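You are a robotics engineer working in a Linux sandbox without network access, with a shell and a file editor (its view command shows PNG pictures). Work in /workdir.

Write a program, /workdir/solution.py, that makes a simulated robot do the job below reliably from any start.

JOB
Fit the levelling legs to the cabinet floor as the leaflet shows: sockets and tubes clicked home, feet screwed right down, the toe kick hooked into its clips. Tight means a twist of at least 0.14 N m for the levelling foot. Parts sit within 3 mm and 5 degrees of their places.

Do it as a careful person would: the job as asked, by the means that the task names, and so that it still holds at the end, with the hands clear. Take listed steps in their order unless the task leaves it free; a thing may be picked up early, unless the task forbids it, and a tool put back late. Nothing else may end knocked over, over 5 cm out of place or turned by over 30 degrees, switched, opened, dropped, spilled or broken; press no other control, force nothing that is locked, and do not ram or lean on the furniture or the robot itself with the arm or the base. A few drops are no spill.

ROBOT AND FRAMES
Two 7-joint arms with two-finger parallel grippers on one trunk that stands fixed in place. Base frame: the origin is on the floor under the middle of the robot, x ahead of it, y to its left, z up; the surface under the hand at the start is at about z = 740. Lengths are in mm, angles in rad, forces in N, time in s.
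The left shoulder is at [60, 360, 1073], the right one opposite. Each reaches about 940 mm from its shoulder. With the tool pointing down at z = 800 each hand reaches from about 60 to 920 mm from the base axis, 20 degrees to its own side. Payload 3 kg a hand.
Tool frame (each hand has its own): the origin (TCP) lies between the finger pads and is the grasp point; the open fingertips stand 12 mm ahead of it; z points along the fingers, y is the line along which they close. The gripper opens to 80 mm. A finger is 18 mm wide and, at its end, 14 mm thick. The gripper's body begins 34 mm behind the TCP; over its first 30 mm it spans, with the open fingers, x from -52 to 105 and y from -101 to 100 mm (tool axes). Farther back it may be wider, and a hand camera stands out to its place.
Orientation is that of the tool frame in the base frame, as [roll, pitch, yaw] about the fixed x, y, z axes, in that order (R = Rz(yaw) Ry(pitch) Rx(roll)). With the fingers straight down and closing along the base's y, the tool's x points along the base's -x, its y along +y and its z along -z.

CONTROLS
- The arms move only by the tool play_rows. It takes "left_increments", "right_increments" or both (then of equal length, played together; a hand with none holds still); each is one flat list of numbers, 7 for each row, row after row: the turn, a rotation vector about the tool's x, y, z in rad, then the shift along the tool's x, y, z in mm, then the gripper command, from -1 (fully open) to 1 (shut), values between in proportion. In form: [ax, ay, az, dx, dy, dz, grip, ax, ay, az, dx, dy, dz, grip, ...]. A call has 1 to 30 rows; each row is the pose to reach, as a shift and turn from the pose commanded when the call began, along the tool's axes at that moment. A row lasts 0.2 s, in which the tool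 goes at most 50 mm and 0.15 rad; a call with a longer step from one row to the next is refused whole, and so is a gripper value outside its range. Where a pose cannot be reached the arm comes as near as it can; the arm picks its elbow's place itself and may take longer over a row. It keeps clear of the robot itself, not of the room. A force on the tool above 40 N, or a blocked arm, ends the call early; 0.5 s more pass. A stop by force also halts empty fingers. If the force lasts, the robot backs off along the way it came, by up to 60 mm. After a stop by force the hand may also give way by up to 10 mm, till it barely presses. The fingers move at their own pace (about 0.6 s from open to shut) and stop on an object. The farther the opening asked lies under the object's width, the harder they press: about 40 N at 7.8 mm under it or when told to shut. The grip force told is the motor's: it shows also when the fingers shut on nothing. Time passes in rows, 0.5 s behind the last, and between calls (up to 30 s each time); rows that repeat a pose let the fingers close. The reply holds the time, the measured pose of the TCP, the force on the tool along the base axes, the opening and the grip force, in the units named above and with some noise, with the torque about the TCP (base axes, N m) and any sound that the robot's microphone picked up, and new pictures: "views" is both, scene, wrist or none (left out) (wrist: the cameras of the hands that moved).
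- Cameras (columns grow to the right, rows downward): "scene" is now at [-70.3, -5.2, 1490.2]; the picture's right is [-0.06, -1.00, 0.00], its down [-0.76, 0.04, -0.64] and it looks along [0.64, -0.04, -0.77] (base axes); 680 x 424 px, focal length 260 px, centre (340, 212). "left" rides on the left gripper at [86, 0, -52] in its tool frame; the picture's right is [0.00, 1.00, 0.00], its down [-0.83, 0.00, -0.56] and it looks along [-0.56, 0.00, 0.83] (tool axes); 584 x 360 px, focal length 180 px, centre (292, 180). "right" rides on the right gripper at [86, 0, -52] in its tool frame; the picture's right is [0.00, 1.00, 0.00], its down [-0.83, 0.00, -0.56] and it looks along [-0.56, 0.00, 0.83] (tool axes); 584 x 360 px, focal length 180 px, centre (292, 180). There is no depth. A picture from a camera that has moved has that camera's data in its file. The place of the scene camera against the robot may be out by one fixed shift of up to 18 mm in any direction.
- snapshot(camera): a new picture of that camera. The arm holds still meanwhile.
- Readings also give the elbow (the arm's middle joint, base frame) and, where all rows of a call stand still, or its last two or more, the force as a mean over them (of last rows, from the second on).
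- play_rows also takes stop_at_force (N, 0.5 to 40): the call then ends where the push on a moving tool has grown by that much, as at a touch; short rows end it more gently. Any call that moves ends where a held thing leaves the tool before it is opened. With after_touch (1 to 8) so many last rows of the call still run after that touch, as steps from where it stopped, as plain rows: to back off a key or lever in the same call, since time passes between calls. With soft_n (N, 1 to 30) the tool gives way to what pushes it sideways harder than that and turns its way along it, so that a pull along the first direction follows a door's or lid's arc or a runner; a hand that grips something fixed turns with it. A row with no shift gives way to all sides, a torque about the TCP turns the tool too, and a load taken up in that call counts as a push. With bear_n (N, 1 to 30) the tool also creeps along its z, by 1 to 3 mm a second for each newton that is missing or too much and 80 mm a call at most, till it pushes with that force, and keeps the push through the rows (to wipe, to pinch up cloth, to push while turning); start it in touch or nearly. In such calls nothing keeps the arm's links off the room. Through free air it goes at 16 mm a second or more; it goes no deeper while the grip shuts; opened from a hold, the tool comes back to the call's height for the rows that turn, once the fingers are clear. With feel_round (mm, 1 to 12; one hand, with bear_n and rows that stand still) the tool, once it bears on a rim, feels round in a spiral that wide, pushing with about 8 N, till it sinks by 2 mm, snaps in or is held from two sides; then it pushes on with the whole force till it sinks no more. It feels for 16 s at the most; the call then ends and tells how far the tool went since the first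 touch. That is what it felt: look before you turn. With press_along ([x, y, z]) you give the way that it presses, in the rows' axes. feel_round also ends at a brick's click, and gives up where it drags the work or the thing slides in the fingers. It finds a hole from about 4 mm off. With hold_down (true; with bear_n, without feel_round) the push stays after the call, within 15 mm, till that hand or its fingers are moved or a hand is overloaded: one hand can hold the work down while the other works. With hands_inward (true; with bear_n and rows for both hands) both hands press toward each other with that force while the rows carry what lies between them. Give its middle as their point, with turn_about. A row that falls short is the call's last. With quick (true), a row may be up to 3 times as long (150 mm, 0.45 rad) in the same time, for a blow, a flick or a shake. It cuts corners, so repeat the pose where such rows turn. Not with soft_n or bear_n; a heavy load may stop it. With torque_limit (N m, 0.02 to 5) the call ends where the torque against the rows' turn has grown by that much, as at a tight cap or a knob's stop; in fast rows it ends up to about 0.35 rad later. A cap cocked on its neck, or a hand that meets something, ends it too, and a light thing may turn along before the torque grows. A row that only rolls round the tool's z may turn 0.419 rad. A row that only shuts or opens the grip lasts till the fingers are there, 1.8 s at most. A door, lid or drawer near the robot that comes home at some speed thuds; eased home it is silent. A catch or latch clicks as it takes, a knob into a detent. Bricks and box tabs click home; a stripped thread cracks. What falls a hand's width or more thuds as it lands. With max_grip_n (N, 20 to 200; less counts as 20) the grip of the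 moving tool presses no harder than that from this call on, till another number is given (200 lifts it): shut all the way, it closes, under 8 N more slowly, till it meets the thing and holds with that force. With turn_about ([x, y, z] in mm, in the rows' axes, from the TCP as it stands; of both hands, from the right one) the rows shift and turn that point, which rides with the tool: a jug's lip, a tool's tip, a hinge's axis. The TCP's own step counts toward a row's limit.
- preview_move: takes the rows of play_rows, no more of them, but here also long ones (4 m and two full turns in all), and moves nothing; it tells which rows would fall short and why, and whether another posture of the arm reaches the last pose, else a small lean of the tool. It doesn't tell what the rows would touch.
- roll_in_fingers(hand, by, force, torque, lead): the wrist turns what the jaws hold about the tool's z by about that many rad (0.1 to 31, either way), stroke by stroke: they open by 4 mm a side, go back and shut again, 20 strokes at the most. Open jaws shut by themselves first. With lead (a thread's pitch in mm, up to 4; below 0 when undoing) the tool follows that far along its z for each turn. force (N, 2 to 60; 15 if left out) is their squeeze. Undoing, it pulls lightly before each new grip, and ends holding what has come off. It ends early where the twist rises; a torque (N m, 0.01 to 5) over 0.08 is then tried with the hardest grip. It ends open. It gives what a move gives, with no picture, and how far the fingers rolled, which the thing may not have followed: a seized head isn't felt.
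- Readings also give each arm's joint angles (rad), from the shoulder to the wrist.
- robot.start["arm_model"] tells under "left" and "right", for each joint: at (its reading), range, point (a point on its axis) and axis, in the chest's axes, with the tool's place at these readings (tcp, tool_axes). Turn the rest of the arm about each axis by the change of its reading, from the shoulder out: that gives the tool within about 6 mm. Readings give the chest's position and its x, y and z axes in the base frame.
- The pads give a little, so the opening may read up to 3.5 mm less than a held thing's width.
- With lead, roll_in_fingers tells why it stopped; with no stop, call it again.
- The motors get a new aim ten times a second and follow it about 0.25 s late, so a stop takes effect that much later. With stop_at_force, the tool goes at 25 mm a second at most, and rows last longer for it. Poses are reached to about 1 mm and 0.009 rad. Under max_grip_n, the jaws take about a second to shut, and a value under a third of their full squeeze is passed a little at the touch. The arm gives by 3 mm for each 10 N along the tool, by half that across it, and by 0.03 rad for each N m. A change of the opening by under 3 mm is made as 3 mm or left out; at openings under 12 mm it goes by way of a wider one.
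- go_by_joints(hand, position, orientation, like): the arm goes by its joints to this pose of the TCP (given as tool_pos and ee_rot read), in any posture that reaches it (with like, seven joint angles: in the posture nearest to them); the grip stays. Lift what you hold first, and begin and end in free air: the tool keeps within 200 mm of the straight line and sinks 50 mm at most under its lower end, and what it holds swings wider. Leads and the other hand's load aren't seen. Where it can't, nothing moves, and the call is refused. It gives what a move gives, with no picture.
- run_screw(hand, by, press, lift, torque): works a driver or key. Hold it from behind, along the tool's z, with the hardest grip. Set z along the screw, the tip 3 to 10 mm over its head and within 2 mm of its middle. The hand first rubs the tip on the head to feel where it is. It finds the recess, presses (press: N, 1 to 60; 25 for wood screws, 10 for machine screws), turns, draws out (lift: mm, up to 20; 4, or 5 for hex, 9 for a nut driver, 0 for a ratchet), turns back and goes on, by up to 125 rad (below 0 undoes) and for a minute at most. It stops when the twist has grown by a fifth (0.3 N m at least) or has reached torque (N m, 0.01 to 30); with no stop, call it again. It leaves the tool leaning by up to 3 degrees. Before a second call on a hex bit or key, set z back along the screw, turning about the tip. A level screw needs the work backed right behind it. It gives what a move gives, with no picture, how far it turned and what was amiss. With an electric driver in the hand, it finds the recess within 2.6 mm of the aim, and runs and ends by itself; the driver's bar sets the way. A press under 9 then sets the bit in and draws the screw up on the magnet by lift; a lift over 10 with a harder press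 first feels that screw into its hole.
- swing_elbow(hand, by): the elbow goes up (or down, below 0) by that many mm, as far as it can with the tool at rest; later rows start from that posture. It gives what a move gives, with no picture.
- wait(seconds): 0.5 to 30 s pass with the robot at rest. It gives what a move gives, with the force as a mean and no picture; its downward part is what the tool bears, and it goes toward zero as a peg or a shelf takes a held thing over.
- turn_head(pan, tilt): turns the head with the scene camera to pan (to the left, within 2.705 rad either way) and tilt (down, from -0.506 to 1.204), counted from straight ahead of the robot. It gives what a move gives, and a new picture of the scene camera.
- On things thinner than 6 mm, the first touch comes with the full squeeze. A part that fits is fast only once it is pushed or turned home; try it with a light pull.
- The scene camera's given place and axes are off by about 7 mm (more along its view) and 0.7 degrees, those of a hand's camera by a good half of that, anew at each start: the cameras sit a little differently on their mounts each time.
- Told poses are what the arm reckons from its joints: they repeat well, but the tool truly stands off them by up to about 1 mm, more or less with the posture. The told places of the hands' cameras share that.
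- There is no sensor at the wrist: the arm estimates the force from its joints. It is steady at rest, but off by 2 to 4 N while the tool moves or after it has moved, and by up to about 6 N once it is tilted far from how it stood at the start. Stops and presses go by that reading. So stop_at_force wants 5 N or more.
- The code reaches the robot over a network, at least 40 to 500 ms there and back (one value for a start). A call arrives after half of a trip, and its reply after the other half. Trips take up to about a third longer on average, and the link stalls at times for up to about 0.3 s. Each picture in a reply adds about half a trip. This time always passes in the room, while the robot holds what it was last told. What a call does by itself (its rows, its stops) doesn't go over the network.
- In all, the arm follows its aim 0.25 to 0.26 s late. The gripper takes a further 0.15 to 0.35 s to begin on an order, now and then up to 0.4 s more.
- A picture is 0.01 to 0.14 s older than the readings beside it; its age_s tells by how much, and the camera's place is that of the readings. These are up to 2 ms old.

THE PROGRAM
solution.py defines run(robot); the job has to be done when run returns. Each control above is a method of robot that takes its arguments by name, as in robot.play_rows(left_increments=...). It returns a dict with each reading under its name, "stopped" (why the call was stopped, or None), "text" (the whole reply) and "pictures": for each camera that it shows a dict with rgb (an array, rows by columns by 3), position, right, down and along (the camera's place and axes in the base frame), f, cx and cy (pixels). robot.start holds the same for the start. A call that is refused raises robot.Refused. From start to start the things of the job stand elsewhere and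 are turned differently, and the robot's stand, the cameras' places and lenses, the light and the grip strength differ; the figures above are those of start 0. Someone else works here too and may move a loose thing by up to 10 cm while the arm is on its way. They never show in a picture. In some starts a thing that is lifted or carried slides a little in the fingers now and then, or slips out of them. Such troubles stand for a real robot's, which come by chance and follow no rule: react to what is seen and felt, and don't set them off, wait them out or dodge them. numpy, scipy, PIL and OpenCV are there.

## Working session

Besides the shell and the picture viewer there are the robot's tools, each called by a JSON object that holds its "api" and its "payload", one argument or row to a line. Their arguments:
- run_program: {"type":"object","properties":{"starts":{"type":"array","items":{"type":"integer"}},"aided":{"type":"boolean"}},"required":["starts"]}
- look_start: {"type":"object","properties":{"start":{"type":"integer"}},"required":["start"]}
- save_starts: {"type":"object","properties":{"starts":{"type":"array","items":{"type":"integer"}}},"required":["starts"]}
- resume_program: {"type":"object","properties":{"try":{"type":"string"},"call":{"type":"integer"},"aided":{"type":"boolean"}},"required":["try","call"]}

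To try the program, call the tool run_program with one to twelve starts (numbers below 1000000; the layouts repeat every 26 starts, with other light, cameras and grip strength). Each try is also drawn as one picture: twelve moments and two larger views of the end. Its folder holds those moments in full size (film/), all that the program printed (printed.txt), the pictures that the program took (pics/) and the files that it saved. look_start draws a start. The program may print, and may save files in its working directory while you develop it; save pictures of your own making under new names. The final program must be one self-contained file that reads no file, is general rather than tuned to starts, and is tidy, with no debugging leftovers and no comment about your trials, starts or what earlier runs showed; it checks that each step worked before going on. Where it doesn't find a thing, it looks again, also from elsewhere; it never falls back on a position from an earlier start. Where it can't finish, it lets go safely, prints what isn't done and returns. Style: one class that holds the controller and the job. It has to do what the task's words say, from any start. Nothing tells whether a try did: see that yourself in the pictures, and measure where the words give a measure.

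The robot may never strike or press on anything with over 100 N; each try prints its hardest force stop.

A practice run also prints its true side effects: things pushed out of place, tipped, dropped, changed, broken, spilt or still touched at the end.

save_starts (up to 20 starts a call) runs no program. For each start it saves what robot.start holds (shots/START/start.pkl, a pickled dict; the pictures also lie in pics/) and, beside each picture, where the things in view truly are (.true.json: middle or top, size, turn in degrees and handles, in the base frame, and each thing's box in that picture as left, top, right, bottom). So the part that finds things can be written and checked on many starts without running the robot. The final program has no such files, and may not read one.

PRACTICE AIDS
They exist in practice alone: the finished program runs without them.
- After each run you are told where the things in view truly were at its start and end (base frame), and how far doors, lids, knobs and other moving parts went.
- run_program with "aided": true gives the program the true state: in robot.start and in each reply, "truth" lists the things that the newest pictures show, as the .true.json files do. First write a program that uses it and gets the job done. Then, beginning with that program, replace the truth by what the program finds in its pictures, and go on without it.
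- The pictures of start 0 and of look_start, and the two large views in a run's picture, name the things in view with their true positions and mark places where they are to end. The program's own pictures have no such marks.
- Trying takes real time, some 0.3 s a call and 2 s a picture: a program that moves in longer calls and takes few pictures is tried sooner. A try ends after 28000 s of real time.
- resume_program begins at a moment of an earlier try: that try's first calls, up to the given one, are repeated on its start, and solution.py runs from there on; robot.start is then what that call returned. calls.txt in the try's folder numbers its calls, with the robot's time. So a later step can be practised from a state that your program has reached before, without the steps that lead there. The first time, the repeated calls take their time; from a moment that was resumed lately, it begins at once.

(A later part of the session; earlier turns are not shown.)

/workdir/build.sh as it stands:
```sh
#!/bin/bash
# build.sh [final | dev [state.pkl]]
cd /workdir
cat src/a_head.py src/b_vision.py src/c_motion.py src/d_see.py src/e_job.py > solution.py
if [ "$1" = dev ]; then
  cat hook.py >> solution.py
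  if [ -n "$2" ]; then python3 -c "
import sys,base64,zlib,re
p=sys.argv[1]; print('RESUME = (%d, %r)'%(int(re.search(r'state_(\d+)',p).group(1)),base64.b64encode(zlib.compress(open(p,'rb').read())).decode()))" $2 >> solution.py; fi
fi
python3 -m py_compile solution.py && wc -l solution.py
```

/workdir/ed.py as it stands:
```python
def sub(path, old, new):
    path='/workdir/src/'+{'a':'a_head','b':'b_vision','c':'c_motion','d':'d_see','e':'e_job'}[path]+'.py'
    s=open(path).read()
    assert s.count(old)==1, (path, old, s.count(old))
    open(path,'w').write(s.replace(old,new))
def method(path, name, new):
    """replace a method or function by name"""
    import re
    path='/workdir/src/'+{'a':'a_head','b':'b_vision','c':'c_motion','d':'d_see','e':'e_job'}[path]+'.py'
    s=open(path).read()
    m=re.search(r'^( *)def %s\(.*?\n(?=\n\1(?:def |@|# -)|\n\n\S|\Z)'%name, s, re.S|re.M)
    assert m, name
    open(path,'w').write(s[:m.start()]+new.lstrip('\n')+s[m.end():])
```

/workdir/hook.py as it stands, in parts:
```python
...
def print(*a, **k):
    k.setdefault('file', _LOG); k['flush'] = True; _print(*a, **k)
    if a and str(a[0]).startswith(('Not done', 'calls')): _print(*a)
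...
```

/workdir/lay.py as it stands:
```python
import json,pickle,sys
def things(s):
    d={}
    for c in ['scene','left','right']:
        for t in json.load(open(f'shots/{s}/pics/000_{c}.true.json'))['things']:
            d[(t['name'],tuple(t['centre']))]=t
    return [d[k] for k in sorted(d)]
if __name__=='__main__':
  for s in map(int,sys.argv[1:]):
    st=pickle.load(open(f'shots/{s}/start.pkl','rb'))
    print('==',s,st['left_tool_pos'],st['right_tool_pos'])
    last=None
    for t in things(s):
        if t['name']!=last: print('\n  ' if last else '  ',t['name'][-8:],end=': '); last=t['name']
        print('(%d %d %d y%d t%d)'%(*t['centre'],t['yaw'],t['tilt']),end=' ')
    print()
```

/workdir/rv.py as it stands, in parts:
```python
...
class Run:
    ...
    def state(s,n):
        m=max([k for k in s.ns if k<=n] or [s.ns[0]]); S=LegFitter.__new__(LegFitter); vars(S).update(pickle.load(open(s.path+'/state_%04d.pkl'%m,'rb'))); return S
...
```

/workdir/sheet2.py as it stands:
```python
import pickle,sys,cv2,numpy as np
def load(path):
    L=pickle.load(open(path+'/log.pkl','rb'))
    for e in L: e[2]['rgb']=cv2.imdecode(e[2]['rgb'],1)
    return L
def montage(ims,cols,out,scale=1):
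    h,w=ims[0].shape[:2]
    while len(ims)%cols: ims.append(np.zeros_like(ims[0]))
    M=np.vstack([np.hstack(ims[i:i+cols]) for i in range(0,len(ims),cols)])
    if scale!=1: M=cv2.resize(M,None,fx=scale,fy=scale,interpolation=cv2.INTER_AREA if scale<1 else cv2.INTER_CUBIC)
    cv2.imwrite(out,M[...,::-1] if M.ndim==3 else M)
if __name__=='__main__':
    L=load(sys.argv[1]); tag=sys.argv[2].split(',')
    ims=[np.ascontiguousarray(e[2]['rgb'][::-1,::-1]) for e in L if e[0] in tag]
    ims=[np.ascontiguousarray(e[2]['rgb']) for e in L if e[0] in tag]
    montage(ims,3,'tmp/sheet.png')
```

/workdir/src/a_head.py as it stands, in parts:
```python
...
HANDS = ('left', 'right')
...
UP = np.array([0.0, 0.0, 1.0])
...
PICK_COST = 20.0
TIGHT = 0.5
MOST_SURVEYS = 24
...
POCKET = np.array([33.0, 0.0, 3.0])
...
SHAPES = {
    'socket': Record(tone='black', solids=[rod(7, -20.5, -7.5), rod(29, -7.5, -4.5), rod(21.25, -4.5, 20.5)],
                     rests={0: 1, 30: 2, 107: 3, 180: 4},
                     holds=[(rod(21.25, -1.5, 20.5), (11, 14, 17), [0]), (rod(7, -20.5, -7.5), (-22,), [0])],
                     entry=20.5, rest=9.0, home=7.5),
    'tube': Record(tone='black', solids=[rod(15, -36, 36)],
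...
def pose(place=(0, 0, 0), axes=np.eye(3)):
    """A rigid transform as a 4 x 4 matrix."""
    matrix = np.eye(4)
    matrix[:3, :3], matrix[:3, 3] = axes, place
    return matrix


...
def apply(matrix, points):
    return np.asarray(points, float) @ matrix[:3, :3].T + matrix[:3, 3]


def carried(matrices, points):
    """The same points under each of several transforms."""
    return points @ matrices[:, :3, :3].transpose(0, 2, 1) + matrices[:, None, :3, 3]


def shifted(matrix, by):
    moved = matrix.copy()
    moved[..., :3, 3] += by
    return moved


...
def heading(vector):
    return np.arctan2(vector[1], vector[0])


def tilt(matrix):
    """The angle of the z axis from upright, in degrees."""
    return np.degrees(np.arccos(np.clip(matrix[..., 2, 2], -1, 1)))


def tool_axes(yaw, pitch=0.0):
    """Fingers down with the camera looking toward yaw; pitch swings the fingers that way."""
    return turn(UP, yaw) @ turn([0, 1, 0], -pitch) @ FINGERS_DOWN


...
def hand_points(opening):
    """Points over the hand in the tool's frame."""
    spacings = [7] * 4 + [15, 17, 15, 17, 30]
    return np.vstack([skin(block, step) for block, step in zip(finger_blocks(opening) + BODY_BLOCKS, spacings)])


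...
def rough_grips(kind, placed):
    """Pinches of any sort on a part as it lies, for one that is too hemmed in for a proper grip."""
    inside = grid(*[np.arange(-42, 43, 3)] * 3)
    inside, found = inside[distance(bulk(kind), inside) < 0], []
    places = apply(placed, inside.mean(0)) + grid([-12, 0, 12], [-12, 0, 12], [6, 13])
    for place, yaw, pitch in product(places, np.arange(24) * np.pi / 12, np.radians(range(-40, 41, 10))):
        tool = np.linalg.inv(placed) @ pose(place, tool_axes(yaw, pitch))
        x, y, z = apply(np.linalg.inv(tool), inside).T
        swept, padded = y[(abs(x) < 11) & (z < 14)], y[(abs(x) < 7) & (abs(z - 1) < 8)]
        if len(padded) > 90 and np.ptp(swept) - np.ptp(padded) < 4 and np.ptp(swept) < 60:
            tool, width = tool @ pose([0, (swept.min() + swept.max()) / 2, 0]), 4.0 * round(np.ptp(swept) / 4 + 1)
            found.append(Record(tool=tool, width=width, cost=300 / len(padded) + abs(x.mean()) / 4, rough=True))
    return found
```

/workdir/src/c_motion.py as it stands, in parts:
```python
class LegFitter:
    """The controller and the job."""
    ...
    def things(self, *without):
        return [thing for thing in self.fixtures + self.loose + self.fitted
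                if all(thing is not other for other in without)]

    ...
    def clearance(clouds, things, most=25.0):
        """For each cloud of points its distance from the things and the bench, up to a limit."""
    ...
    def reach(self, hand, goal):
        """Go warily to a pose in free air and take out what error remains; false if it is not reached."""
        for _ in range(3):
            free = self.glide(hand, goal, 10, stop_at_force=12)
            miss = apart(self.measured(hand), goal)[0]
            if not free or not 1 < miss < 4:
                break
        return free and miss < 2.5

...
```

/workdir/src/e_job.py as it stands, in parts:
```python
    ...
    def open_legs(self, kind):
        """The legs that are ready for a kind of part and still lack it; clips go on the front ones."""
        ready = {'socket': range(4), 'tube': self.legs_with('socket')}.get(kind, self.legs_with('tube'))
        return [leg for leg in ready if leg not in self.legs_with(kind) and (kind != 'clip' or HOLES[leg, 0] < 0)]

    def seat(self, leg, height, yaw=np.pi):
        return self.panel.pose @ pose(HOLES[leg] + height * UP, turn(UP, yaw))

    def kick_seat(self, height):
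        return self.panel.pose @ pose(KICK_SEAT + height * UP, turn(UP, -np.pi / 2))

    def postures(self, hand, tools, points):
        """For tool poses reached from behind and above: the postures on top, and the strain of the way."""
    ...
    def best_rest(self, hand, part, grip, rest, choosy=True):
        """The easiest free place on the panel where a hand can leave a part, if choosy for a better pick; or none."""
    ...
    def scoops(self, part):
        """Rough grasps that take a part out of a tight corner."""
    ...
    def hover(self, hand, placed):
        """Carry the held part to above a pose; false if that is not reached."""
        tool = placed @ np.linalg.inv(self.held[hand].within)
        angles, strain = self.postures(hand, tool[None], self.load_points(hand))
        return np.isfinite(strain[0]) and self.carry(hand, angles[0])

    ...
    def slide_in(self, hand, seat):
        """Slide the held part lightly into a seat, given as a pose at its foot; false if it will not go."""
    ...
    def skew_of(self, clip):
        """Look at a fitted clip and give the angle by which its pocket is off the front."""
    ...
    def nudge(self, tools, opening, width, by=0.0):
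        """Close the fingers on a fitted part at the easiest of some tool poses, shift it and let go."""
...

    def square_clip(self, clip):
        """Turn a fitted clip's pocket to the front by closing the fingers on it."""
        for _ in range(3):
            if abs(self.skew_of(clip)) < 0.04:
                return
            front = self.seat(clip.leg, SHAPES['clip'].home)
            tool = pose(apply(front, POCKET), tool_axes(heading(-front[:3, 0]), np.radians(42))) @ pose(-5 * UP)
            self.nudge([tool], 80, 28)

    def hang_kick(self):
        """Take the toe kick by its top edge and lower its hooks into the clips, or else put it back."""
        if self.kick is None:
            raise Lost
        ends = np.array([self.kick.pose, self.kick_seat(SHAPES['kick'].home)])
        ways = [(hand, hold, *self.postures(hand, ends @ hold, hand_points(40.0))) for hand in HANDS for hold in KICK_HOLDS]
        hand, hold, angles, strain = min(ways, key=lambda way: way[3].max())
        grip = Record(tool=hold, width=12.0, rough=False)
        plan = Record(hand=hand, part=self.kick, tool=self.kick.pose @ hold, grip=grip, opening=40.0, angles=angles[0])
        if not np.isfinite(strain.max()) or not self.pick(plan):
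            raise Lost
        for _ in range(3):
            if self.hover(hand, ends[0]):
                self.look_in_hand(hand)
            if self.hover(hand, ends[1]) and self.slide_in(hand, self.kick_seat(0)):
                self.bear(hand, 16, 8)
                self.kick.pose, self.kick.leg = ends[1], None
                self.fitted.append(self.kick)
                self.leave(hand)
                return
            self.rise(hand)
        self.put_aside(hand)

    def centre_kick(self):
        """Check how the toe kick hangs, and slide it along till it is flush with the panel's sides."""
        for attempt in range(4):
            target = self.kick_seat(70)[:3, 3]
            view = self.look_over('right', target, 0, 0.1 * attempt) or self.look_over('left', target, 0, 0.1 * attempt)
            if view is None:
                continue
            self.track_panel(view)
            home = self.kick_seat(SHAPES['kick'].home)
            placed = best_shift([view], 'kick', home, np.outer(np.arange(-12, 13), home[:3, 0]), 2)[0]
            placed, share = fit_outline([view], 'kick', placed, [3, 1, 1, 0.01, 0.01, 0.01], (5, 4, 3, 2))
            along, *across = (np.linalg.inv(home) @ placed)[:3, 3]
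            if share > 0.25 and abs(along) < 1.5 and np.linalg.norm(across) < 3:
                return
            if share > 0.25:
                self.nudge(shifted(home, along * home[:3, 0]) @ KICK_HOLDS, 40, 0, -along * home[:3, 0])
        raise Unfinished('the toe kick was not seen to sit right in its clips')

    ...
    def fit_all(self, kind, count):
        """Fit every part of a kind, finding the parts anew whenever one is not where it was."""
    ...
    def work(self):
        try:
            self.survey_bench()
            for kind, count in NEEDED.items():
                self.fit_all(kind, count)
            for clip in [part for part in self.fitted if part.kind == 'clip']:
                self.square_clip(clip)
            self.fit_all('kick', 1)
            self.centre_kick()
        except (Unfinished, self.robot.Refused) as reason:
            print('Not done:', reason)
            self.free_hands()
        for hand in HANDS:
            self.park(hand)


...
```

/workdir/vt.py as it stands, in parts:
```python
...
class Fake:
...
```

```bash
cd /workdir && d=$(ls -d runs/* | tail -1); cut -c1-700 $d/log.txt; grep "roll_in" $d/trace.txt | cut -c1-250; tail -32 $d/trace.txt | cut -c1-200
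```

```text
  [554 0s] plan right foot at[500. -14. 778.] t0 lean0 gap12 cost3 -> fit
  [559 1391s] confirm True foot t0 v0.0 err[-1.5  1.4 -1.7] dt0
  [566 1406s] look_in_hand moved[-0.3  0.  -0.1] 0.5deg w47.8 err[ 0.5  0.  -2.6] dt-1
  [568 1413s] slide_in True h82.3 off[ 1.  -0.5]
  [575 1514s] screw_down True
[{'name': 'levelling foot', 'centre': [701.0, 139.0, 834.0], 'size': [49.0, 49.0, 40.0], 'yaw': 109.0, 'tilt': 0, 'foot_top_z': [814.0, 854.0]}, {'name': 'levelling foot', 'centre': [571.0, 140.0, 834.0], 'size': [49.0, 49.0, 40.0], 'yaw': 91.0, 'tilt': 0, 'foot_top_z': [814.0, 854.0]}, {'name': 'levelling foot', 'centre': [699.0, -61.0, 834.0], 'size': [49.0, 49.0, 40.0], 'yaw': 108.0, 'tilt': 0, 'foot_top_z': [814.0, 854.0]}, {'name': 'levelling foot', 'centre': [569.0, -60.0, 834.0], 'size': [49.0, 49.0, 40.0], 'yaw': -154.0, 'tilt': 0, 'foot_top_z': [814.0, 854.0]}]
right 0 turn -0.000 tz 0.000
right 1 turn 0.005 tz 0.290
right 2 turn 0.007 tz 0.490
right 3 turn 0.014 tz 0.660
right 4 turn 0.023 tz 0.690
right 5 turn 0.032 tz 0.670
right 6 turn 0.047 tz 0.650
right 7 turn 0.058 tz 0.550
[([701.0, 139.0, 834.0], 109.0), ([571.0, 140.0, 834.0], 91.0), ([699.0, -61.0, 834.0], 108.0), ([569.0, -60.0, 834.0], -154.0)]
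  [600 1559s] skew_of 2.5deg err[-0.6  0.5 -0.3] dt0 dyaw0
  [604 1565s] skew_of 2.6deg err[-0.7  0.5 -0.4] dt0 dyaw0
  [608 1571s] skew_of 2.2deg err[-0.7  0.5 -0.3] dt0 dyaw-0
  [614 1582s] skew_of 0.3deg err[-0.7  0.  -0.5] dt0 dyaw1
  [619 1593s] confirm True kick t0 v0.0 err[-0.   1.2  1.3] dt0
  [626 1604s] look_in_hand moved[-0.9  0.2 -0.8] 1.8deg w11.8 err[-0.1 -1.   2.1] dt1
  [628 1615s] reach False
  [628 1615s] slide_in False h73.0 off[-0.4  0.3]
  [631 1621s] look_in_hand moved[-4.3  0.1 -3.6] 6.9deg w11.8 err[ 0.8 -0.7 -0.1] dt-2
  [641 1647s] slide_in True h47.4 off[-0.  -3.9]
  [646 1656s] hang_kick None
calls 650 views 18 time 1665 cpu 6
573 1486s roll_in_fingers r {'by': 22, 'torque': 0.5}  -> [568.3, -60.3, 848.5] F[0.8, 1.7, 0.6] w73.0 ['fingers rolled: 17.453', 'strokes: 7']
574 1512s roll_in_fingers r {'by': 22, 'torque': 0.5}  -> [568.6, -60.2, 848.3] F[-0.3, 0.6, 0.3] w73.0 ['fingers rolled: 1.641', 'strokes: 3', 'stopped: the twist at the wrist rose to the torque asked for']
622 1599s play_rows r  5x[0. 0. 0. 1.] -> [644.9, -384.5, 826.6] F[-0.8, -0.9, 0.7] w11.8 
623 1601s play_rows r  4x[  0.3   0.1 -25.    1. ] -> [645.3, -384.1, 851.6] F[0.9, 0.8, -2.1] w11.8 
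624 1603s play_rows r  5x[   0.5    0.2 -109.5    1. ] -> [644.9, -383.6, 961.6] F[0.4, 0.3, -2.7] w11.8 
625 1604s go_by_joints r   -> [644.9, -383.8, 960.6] F[0.2, -0.3, -2.3] w11.8 
  [626 1604s] look_in_hand moved[-0.9  0.2 -0.8] 1.8deg w11.8 err[-0.1 -1.   2.1] dt1
627 1610s go_by_joints r   -> [522.2, 17.1, 960.1] F[0.6, 1.8, -3.0] w11.8 
628 1615s play_rows r {'stop_at_force': 12} 11x[ -1.7   0.2 100.1   1. ] -> [521.1, 15.5, 864.7] F[-0.2, 0.8, -0.4] w11.8 ["stopped in row 11 (right hand): the force on the tool changed by as much as 
  [628 1615s] reach False
  [628 1615s] slide_in False h73.0 off[-0.4  0.3]
629 1616s play_rows r  4x[  2.   -0.2 -96.9   1. ] -> [520.8, 16.6, 961.1] F[-2.3, 1.4, -2.3] w11.8 
630 1621s go_by_joints r   -> [643.2, -384.7, 960.8] F[-1.6, 3.3, -3.3] w11.8 
  [631 1621s] look_in_hand moved[-4.3  0.1 -3.6] 6.9deg w11.8 err[ 0.8 -0.7 -0.1] dt-2
632 1626s go_by_joints r   -> [522.4, 21.4, 960.4] F[-0.6, 0.8, -4.4] w11.8 
633 1631s play_rows r {'stop_at_force': 12} 11x[-8.9  0.8 99.8  1. ] -> [520.5, 15.2, 861.1] F[0.9, -0.1, -2.2] w11.8 
634 1632s play_rows r {'stop_at_force': 12} 1x[-0.  -1.   0.7  1. ] -> [521.5, 15.0, 860.1] F[-0.6, 0.3, -1.3] w11.8 
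635 1635s play_rows r {'bear_n': 8} 10x[0. 0. 0. 1.] -> [521.9, 14.4, 845.3] F[-2.2, -5.0, 6.1] w11.8 
636 1638s play_rows r {'bear_n': 8} 10x[0. 0. 0. 1.] -> [521.9, 14.4, 845.2] F[-2.3, -5.0, 6.1] w11.8 
637 1639s play_rows r  1x[ 0.3 -0.  -2.2  1. ] -> [521.9, 14.4, 845.5] F[-0.4, -3.4, 0.1] w11.8 
638 1640s play_rows r  3x[  2.2  -0.  -14.7   1. ] -> [521.7, 15.7, 860.3] F[-1.0, -0.5, -3.1] w11.8 
639 1642s play_rows r {'stop_at_force': 12} 1x[ 4.6  0.1 -0.   1. ] -> [521.6, 10.7, 861.1] F[-2.0, 0.4, -1.9] w11.8 
640 1644s play_rows r {'bear_n': 8} 10x[0. 0. 0. 1.] -> [521.2, 11.2, 840.0] F[-1.2, 1.1, 4.4] w11.8 
641 1647s play_rows r {'bear_n': 8} 10x[0. 0. 0. 1.] -> [521.3, 11.2, 839.9] F[-1.5, 0.2, 5.1] w11.8 
  [641 1647s] slide_in True h47.4 off[-0.  -3.9]
642 1650s play_rows r {'bear_n': 16} 8x[0. 0. 0. 1.] -> [521.5, 11.2, 839.9] F[-3.4, -2.0, 14.0] w11.8 
643 1651s play_rows r  2x[ 0.8 -0.  -5.   1. ] -> [521.4, 11.2, 839.9] F[-1.1, 0.8, 2.6] w11.8 
644 1653s play_rows r  5x[0.  0.  0.  0.3] -> [521.4, 11.2, 839.9] F[-1.0, 0.2, 2.1] w27.8 
645 1655s play_rows r  4x[ -0.    0.  -45.    0.3] -> [521.1, 17.4, 884.0] F[-1.5, 1.2, -1.7] w27.8 
646 1656s play_rows r  1x[ 1.4 -0.1 -9.5  0.3] -> [521.2, 18.1, 893.5] F[-0.9, -0.9, -0.1] w27.8 
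  [646 1656s] hang_kick None
647 1659s go_by_joints r   -> [464.0, 41.5, 987.0] F[0.6, 0.8, -1.3] w27.8 
649 1662s go_by_joints r   -> [397.2, -289.6, 1023.4] F[-0.9, 2.4, -1.5] w27.8 
650 1665s go_by_joints r   -> [329.6, -619.8, 1010.7] F[0.2, 1.5, 1.3] w27.8 
```

```bash
cd /workdir && cat > tmp/c1.py <<'E'
exec(open('rv.py').read())
R=Run('runs/013_start25'); S=R.state(586)
for dx,dy in ((0,0),(50,0),(0,-200),(50,-200),(0,50),(50,50)):
  print('panel',dx,dy)
  for leg in (2,3):
    front=shifted(S.seat(leg,37),[dx,dy,0]); out=[]
    for p in (42,35,30,25,20,15):
        tool=pose(apply(front,POCKET),tool_axes(heading(-front[:3,0]),np.radians(p)))@pose(-5*UP)
        t0=shifted(tool,[-dx,-dy,0])
        g=[S.clearance(carried((t0@pose(-b*UP))[None],hand_points(o)),[t for t in S.things() if t.kind!='clip'])[0] for b,o in ((0,80.),(0,32.),(20,80.))]
        out.append('%d:%s %s'%(p,np.round(g),np.round([S.postures(h,tool[None],hand_points(80.))[1][0] for h in HANDS],1)))
    print('  ',leg,' '.join(out))
E
python3 tmp/c1.py
```

```text
panel 0 0
   2 42:[12. 12. 25.] [inf inf] 35:[ 7.  7. 25.] [0.2 inf] 30:[ 5.  5. 21.] [0.1 0.3] 25:[ 1.  1. 16.] [0.1 0.2] 20:[-2. -2. 11.] [0.  0.1] 15:[-3. -3.  7.] [0. 0.]
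   3 42:[12. 12. 25.] [inf inf] 35:[ 7.  7. 25.] [inf 0.1] 30:[ 5.  5. 21.] [0.8 0.1] 25:[ 1.  1. 16.] [0.3 0. ] 20:[-2. -2. 11.] [0.1 0. ] 15:[-3. -3.  7.] [0. 0.]
panel 50 0
   2 42:[12. 12. 25.] [0.3 inf] 35:[ 7.  7. 25.] [0.2 0.3] 30:[ 5.  5. 21.] [0.1 0.2] 25:[ 1.  1. 16.] [0.  0.1] 20:[-2. -2. 11.] [0. 0.] 15:[-3. -3.  7.] [0. 0.]
   3 42:[12. 12. 25.] [2.4 0.2] 35:[ 7.  7. 25.] [1.  0.1] 30:[ 5.  5. 21.] [0.4 0.1] 25:[ 1.  1. 16.] [0.1 0. ] 20:[-2. -2. 11.] [0. 0.] 15:[-3. -3.  7.] [0. 0.]
panel 0 -200
   2 42:[12. 12. 25.] [0.1 inf] 35:[ 7.  7. 25.] [0.1 inf] 30:[ 5.  5. 21.] [0.  2.1] 25:[ 1.  1. 16.] [0.  0.9] 20:[-2. -2. 11.] [0.  0.5] 15:[-3. -3.  7.] [0.  0.2]
   3 42:[12. 12. 25.] [inf inf] 35:[ 7.  7. 25.] [0.2 inf] 30:[ 5.  5. 21.] [0.1 0.3] 25:[ 1.  1. 16.] [0.1 0.2] 20:[-2. -2. 11.] [0.  0.1] 15:[-3. -3.  7.] [0. 0.]
panel 50 -200
   2 42:[12. 12. 25.] [0.1 inf] 35:[ 7.  7. 25.] [0.1 2.3] 30:[ 5.  5. 21.] [0.  1.1] 25:[ 1.  1. 16.] [0.  0.3] 20:[-2. -2. 11.] [0. 0.] 15:[-3. -3.  7.] [0. 0.]
   3 42:[12. 12. 25.] [0.3 inf] 35:[ 7.  7. 25.] [0.2 0.3] 30:[ 5.  5. 21.] [0.1 0.2] 25:[ 1.  1. 16.] [0.  0.1] 20:[-2. -2. 11.] [0. 0.] 15:[-3. -3.  7.] [0. 0.]
panel 0 50
   2 42:[12. 12. 25.] [inf inf] 35:[ 7.  7. 25.] [inf inf] 30:[ 5.  5. 21.] [0.2 0.2] 25:[ 1.  1. 16.] [0.1 0.1] 20:[-2. -2. 11.] [0.  0.1] 15:[-3. -3.  7.] [0. 0.]
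   3 42:[12. 12. 25.] [inf 0.2] 35:[ 7.  7. 25.] [2.4 0.1] 30:[ 5.  5. 21.] [1.3 0.1] 25:[ 1.  1. 16.] [0.6 0. ] 20:[-2. -2. 11.] [0.3 0. ] 15:[-3. -3.  7.] [0.1 0. ]
panel 50 50
   2 42:[12. 12. 25.] [inf inf] 35:[ 7.  7. 25.] [0.2 0.2] 30:[ 5.  5. 21.] [0.1 0.1] 25:[ 1.  1. 16.] [0.1 0.1] 20:[-2. -2. 11.] [0. 0.] 15:[-3. -3.  7.] [0. 0.]
   3 42:[12. 12. 25.] [inf 0.1] 35:[ 7.  7. 25.] [1.6 0.1] 30:[ 5.  5. 21.] [0.7 0. ] 25:[ 1.  1. 16.] [0.2 0. ] 20:[-2. -2. 11.] [0. 0.] 15:[-3. -3.  7.] [0. 0.]
```

```bash
cd /workdir && python3 - <<'E'
import sys; sys.path.insert(0,'/workdir')
from ed import *
sub('a','TIGHT = 0.5','TIGHT = 0.42')
sub('c','''            if not free or not 1 < miss < 4:
                break
        return free and miss < 2.5''','''            if not free or not 1 < miss < 4:
                break
        return miss < 2.5''')
method('e','square_clip','''
    def square_clips(self):
        """Check the fitted clips, and turn a skew pocket to the front by closing the fingers on it."""
        for clip in [part for part in self.fitted if part.kind == 'clip']:
            for _ in range(3):
                if abs(self.skew_of(clip)) < 0.05:
                    break
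                front = self.seat(clip.leg, SHAPES['clip'].home)
                axes = tool_axes(heading(-front[:3, 0]), np.radians(30))
                self.nudge([pose(apply(front, POCKET), axes) @ pose(-5 * UP)], 80, 28)
''')
sub('e','''                self.fit_all(kind, count)
            for clip in [part for part in self.fitted if part.kind == 'clip']:
                self.square_clip(clip)
''','''                self.fit_all(kind, count)
                self.square_clips()
''')
sub('e','''            if self.hover(hand, ends[1]) and self.slide_in(hand, self.kick_seat(0)):
''','''            before = shifted(self.kick_seat(SHAPES['kick'].entry + 6), [-8, 0, 0])
            if (self.hover(hand, before) and self.reach(hand, before @ np.linalg.inv(self.held[hand].within))
                    and self.slide_in(hand, self.kick_seat(0))):
''')
sub('e','abs(along) < 1.5 and','abs(along) < (1 if attempt < 3 else 2) and')
E
cat vt.py | head -30; cat > tmp/c1.py <<'E'
exec(open('vt.py').read())
s=14;S=LegFitter(Fake(s)); S.fixtures,S.loose=pickle.load(open('tmp/found%d.pkl'%s,'rb')); S.panel=S.fixtures[0]; c=S.panel.pose[:3,3]
p=min([q for q in S.loose if q.kind=='clip'],key=lambda q:q.pose[1,3])
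for kind in ('socket','tube'):
    S.loose=[q for q in S.loose if q.kind!=kind]; S.fitted+=[Record(kind=kind,leg=l,pose=S.seat(l,SHAPES[kind].home)) for l in S.open_legs(kind)]
S.loose=[q for q in S.loose if q.kind!='clip']+[p]
for t in S.things(): print(t.kind,(t.pose[:3,3]-c).round(),round(tilt(t.pose)),round(np.degrees(heading(t.pose[:3,0]))))
G=S.scoops(p); print(len(G), sum(len(g.grip.rests)>0 for g in G))
for g in sorted(G,key=lambda g:g.cost)[:12]:
    print(round(g.cost,1),round(g.gap,1),g.grip.width,len(g.grip.rests),round(180-tilt(g.tool)),(g.tool[:3,3]-c).round(),[S.postures(h,g.tool[None],hand_points(80.))[1][0] for h in HANDS], [S.best_rest('right',p,g.grip,r,ch) is not None for r in g.grip.rests[:1] for ch in (True,False)])
E
python3 tmp/c1.py
```

```text
import pickle,time,sys
exec(''.join(open('src/%s.py'%n).read() for n in('a_head','b_vision','c_motion','d_see','e_job')))
from sheet2 import load,montage
from lay import things
DATA={0:'runs/010_start0',1:'runs/010_start1',**{s:'runs/011_start%d'%s for s in [4,5,8,9,10,12,14,19,25]}}
np.set_printoptions(precision=2,suppress=True,linewidth=190)
class Fake:
    def __init__(s,n): s.start=pickle.load(open(f'shots/{n}/start.pkl','rb'))
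def mk(S,e):
    h=e[1]; S.state=dict(S.state); S.state[h+'_tool_pos']=e[4][:3,3]; S.state[h+'_ee_rot']=Rotation.from_matrix(e[4][:3,:3]).as_euler('xyz'); S.state[h+'_width']=e[5]
    return S.view_of(h,e[2])
def setup(s):
    L=load(DATA[s]); C=pickle.load(open('tmp/cal2.pkl','rb'))
    c=np.array([t for t in things(s) if 'panel' in t['name']][0]['centre'])+[0,0,9]
    S=LegFitter(Fake(s)); S.panel=Record(kind='panel',pose=pose(c)); S.fixtures=[S.panel,Record(kind='jig',pose=pose(c))]; V=[]
    for h in HANDS:
        P,S.mount[h],S.white[h]=C[s,h]; S.offset[h]=c-P[:3,3]
        V+=[mk(S,e) for e in L if e[1]==h]
    S.find_fixtures(V); S.find_kick(V)
    return S,V,c
def draw(v,items,z=1):
    im=cv2.resize(np.clip(v.rgb*150,0,255).astype(np.uint8),None,fx=z,fy=z,interpolation=cv2.INTER_CUBIC)
    for k,p in items:
        for u in project(v,outline(v,k,p,2.0 if z>1 else 3)[0]):
            if abs(u).max()<2000: cv2.circle(im,tuple(np.round((u+.5)*z-.5).astype(int).tolist()),0,(0,255,0),-1)
    return im
def crops(vs,at,items,tone,n=4,r=50,z=3):
    a=[];b=[]
    for v in best_views(vs,np.array(at,float),n):
        u=project(v,np.array(at,float)); M=np.array([[1,0,z*r-u[0]*z],[0,1,z*r-u[1]*z]])
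panel [0. 0. 0.] 0 0
jig [0. 0. 0.] 0 0
rack [ 75. 300.   1.] 0 0
rack [  75. -280.    7.] 0 0
leaflet [262. 105. -15.] 60 -7
kick [   4. -425.   33.] 0 0
holder [   4. -425.   33.] 0 0
foot [ -75. -195.    2.] 0 -1
foot [ -42. -510.    5.] 10 0
foot [ 188. -168.    2.] 0 1
foot [ 101. -381.    4.] 59 -90
clip [ -25. -319.   -9.] 0 157
socket [  90. -100.    8.] 0 180
socket [ 90. 100.   8.] 0 180
socket [ -40. -100.    8.] 0 180
socket [-40. 100.   8.] 0 180
tube [  90. -100.   42.] 0 180
tube [ 90. 100.  42.] 0 180
tube [ -40. -100.   42.] 0 180
tube [-40. 100.  42.] 0 180
128 0
6.9 4.9 40.0 0 10 [ -34. -314.   -3.] [np.float64(0.0005189159450572124), np.float64(0.015701715200699965)] []
6.9 4.9 40.0 0 10 [ -34. -314.   -3.] [np.float64(0.0005198568619303271), np.float64(0.01566888870295399)] []
7.6 5.0 40.0 0 10 [ -38. -312.   -3.] [np.float64(0.0005404546168869079), np.float64(0.016448319910875454)] []
7.6 5.0 40.0 0 10 [ -38. -312.   -3.] [np.float64(0.0005404546168869079), np.float64(0.016448319910875454)] []
7.6 5.0 40.0 0 10 [ -38. -312.   -3.] [np.float64(0.0005394796629912962), np.float64(0.016483739934554986)] []
7.6 5.0 40.0 0 10 [ -38. -312.   -3.] [np.float64(0.0005394796629912962), np.float64(0.016483739934554986)] []
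7.7 5.2 40.0 0 0 [ -38. -312.   -3.] [np.float64(0.017691312013853162), np.float64(3.969033556756559e-09)] []
7.7 5.2 40.0 0 0 [ -38. -312.   -3.] [np.float64(0.017691312013853162), np.float64(3.969033556756559e-09)] []
7.7 5.2 40.0 0 0 [ -38. -312.   -3.] [np.float64(0.018583355848940226), np.float64(4.183478601434085e-09)] []
7.7 5.2 40.0 0 0 [ -38. -312.   -3.] [np.float64(0.018583355848940226), np.float64(4.183478601434085e-09)] []
7.9 4.8 64.0 0 10 [ -41. -316.   -3.] [np.float64(0.2542411022612853), np.float64(0.00045706881288580054)] []
7.9 4.8 64.0 0 10 [ -41. -316.   -3.] [np.float64(0.24924943772042663), np.float64(0.218107905628842)] []
```

```bash
cd /workdir && sed -i 's/\[-12, 0, 12\], \[6, 13\])/[-12, 0, 12], [6, 9, 13])/' src/a_head.py && python3 tmp/c1.py | tail -13 | cut -c1-60,110- | head -8; K=clip,foot python3 p1.py 14 5
```

```text
284 78
4.8 6.8 56.0 0 20 [ -32. -313.    0.] [np.float64(inf), np.f
6.3 5.5 56.0 0 20 [ -32. -313.    0.] [np.float64(inf), np.f
6.3 6.7 56.0 0 20 [ -39. -313.    0.] [np.float64(inf), np.f
6.5 7.1 40.0 1 10 [ -40. -311.    0.] [np.float64(0.00054615True, True]
6.5 7.1 40.0 1 10 [ -40. -311.    0.] [np.float64(0.00054714True, True]
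6.6 9.6 36.0 0 20 [ -50. -308.    0.] [np.float64(0.00470242
6.6 9.6 36.0 0 20 [ -50. -308.    0.] [np.float64(0.00469382
== 14
   clip r0/0 g12 c4>L3 | lROUGH400/10 g7 c27>r0/9 | r0/0 g7 c6>L2
   foot l0/0 g12 c3>L3 | r9/9 g12 c3>L0 | r0/0 g12 c3>L2 | rROUGH5258/30 g10 c43>r59/29 | r59/1 g12 c26>r0/59 | l0/0 g12 c3>L1
   24s
== 5
   clip r0/0 g12 c4>L2 | r0/0 g11 c4>L3
   foot r0/0 g8 c4>L2 | r0/0 g4 c8>L3 | r0/19 g11 c24>r0/20 | l0/0 g12 c3>L1 | rROUGH5259/30 g5 c50>r59/30 | l59/25 g5 c33>r0/59 | r0/0 g12 c3>L0
   21s
```

```bash
cd /workdir && ./build.sh dev
```

```text
1652 solution.py
```

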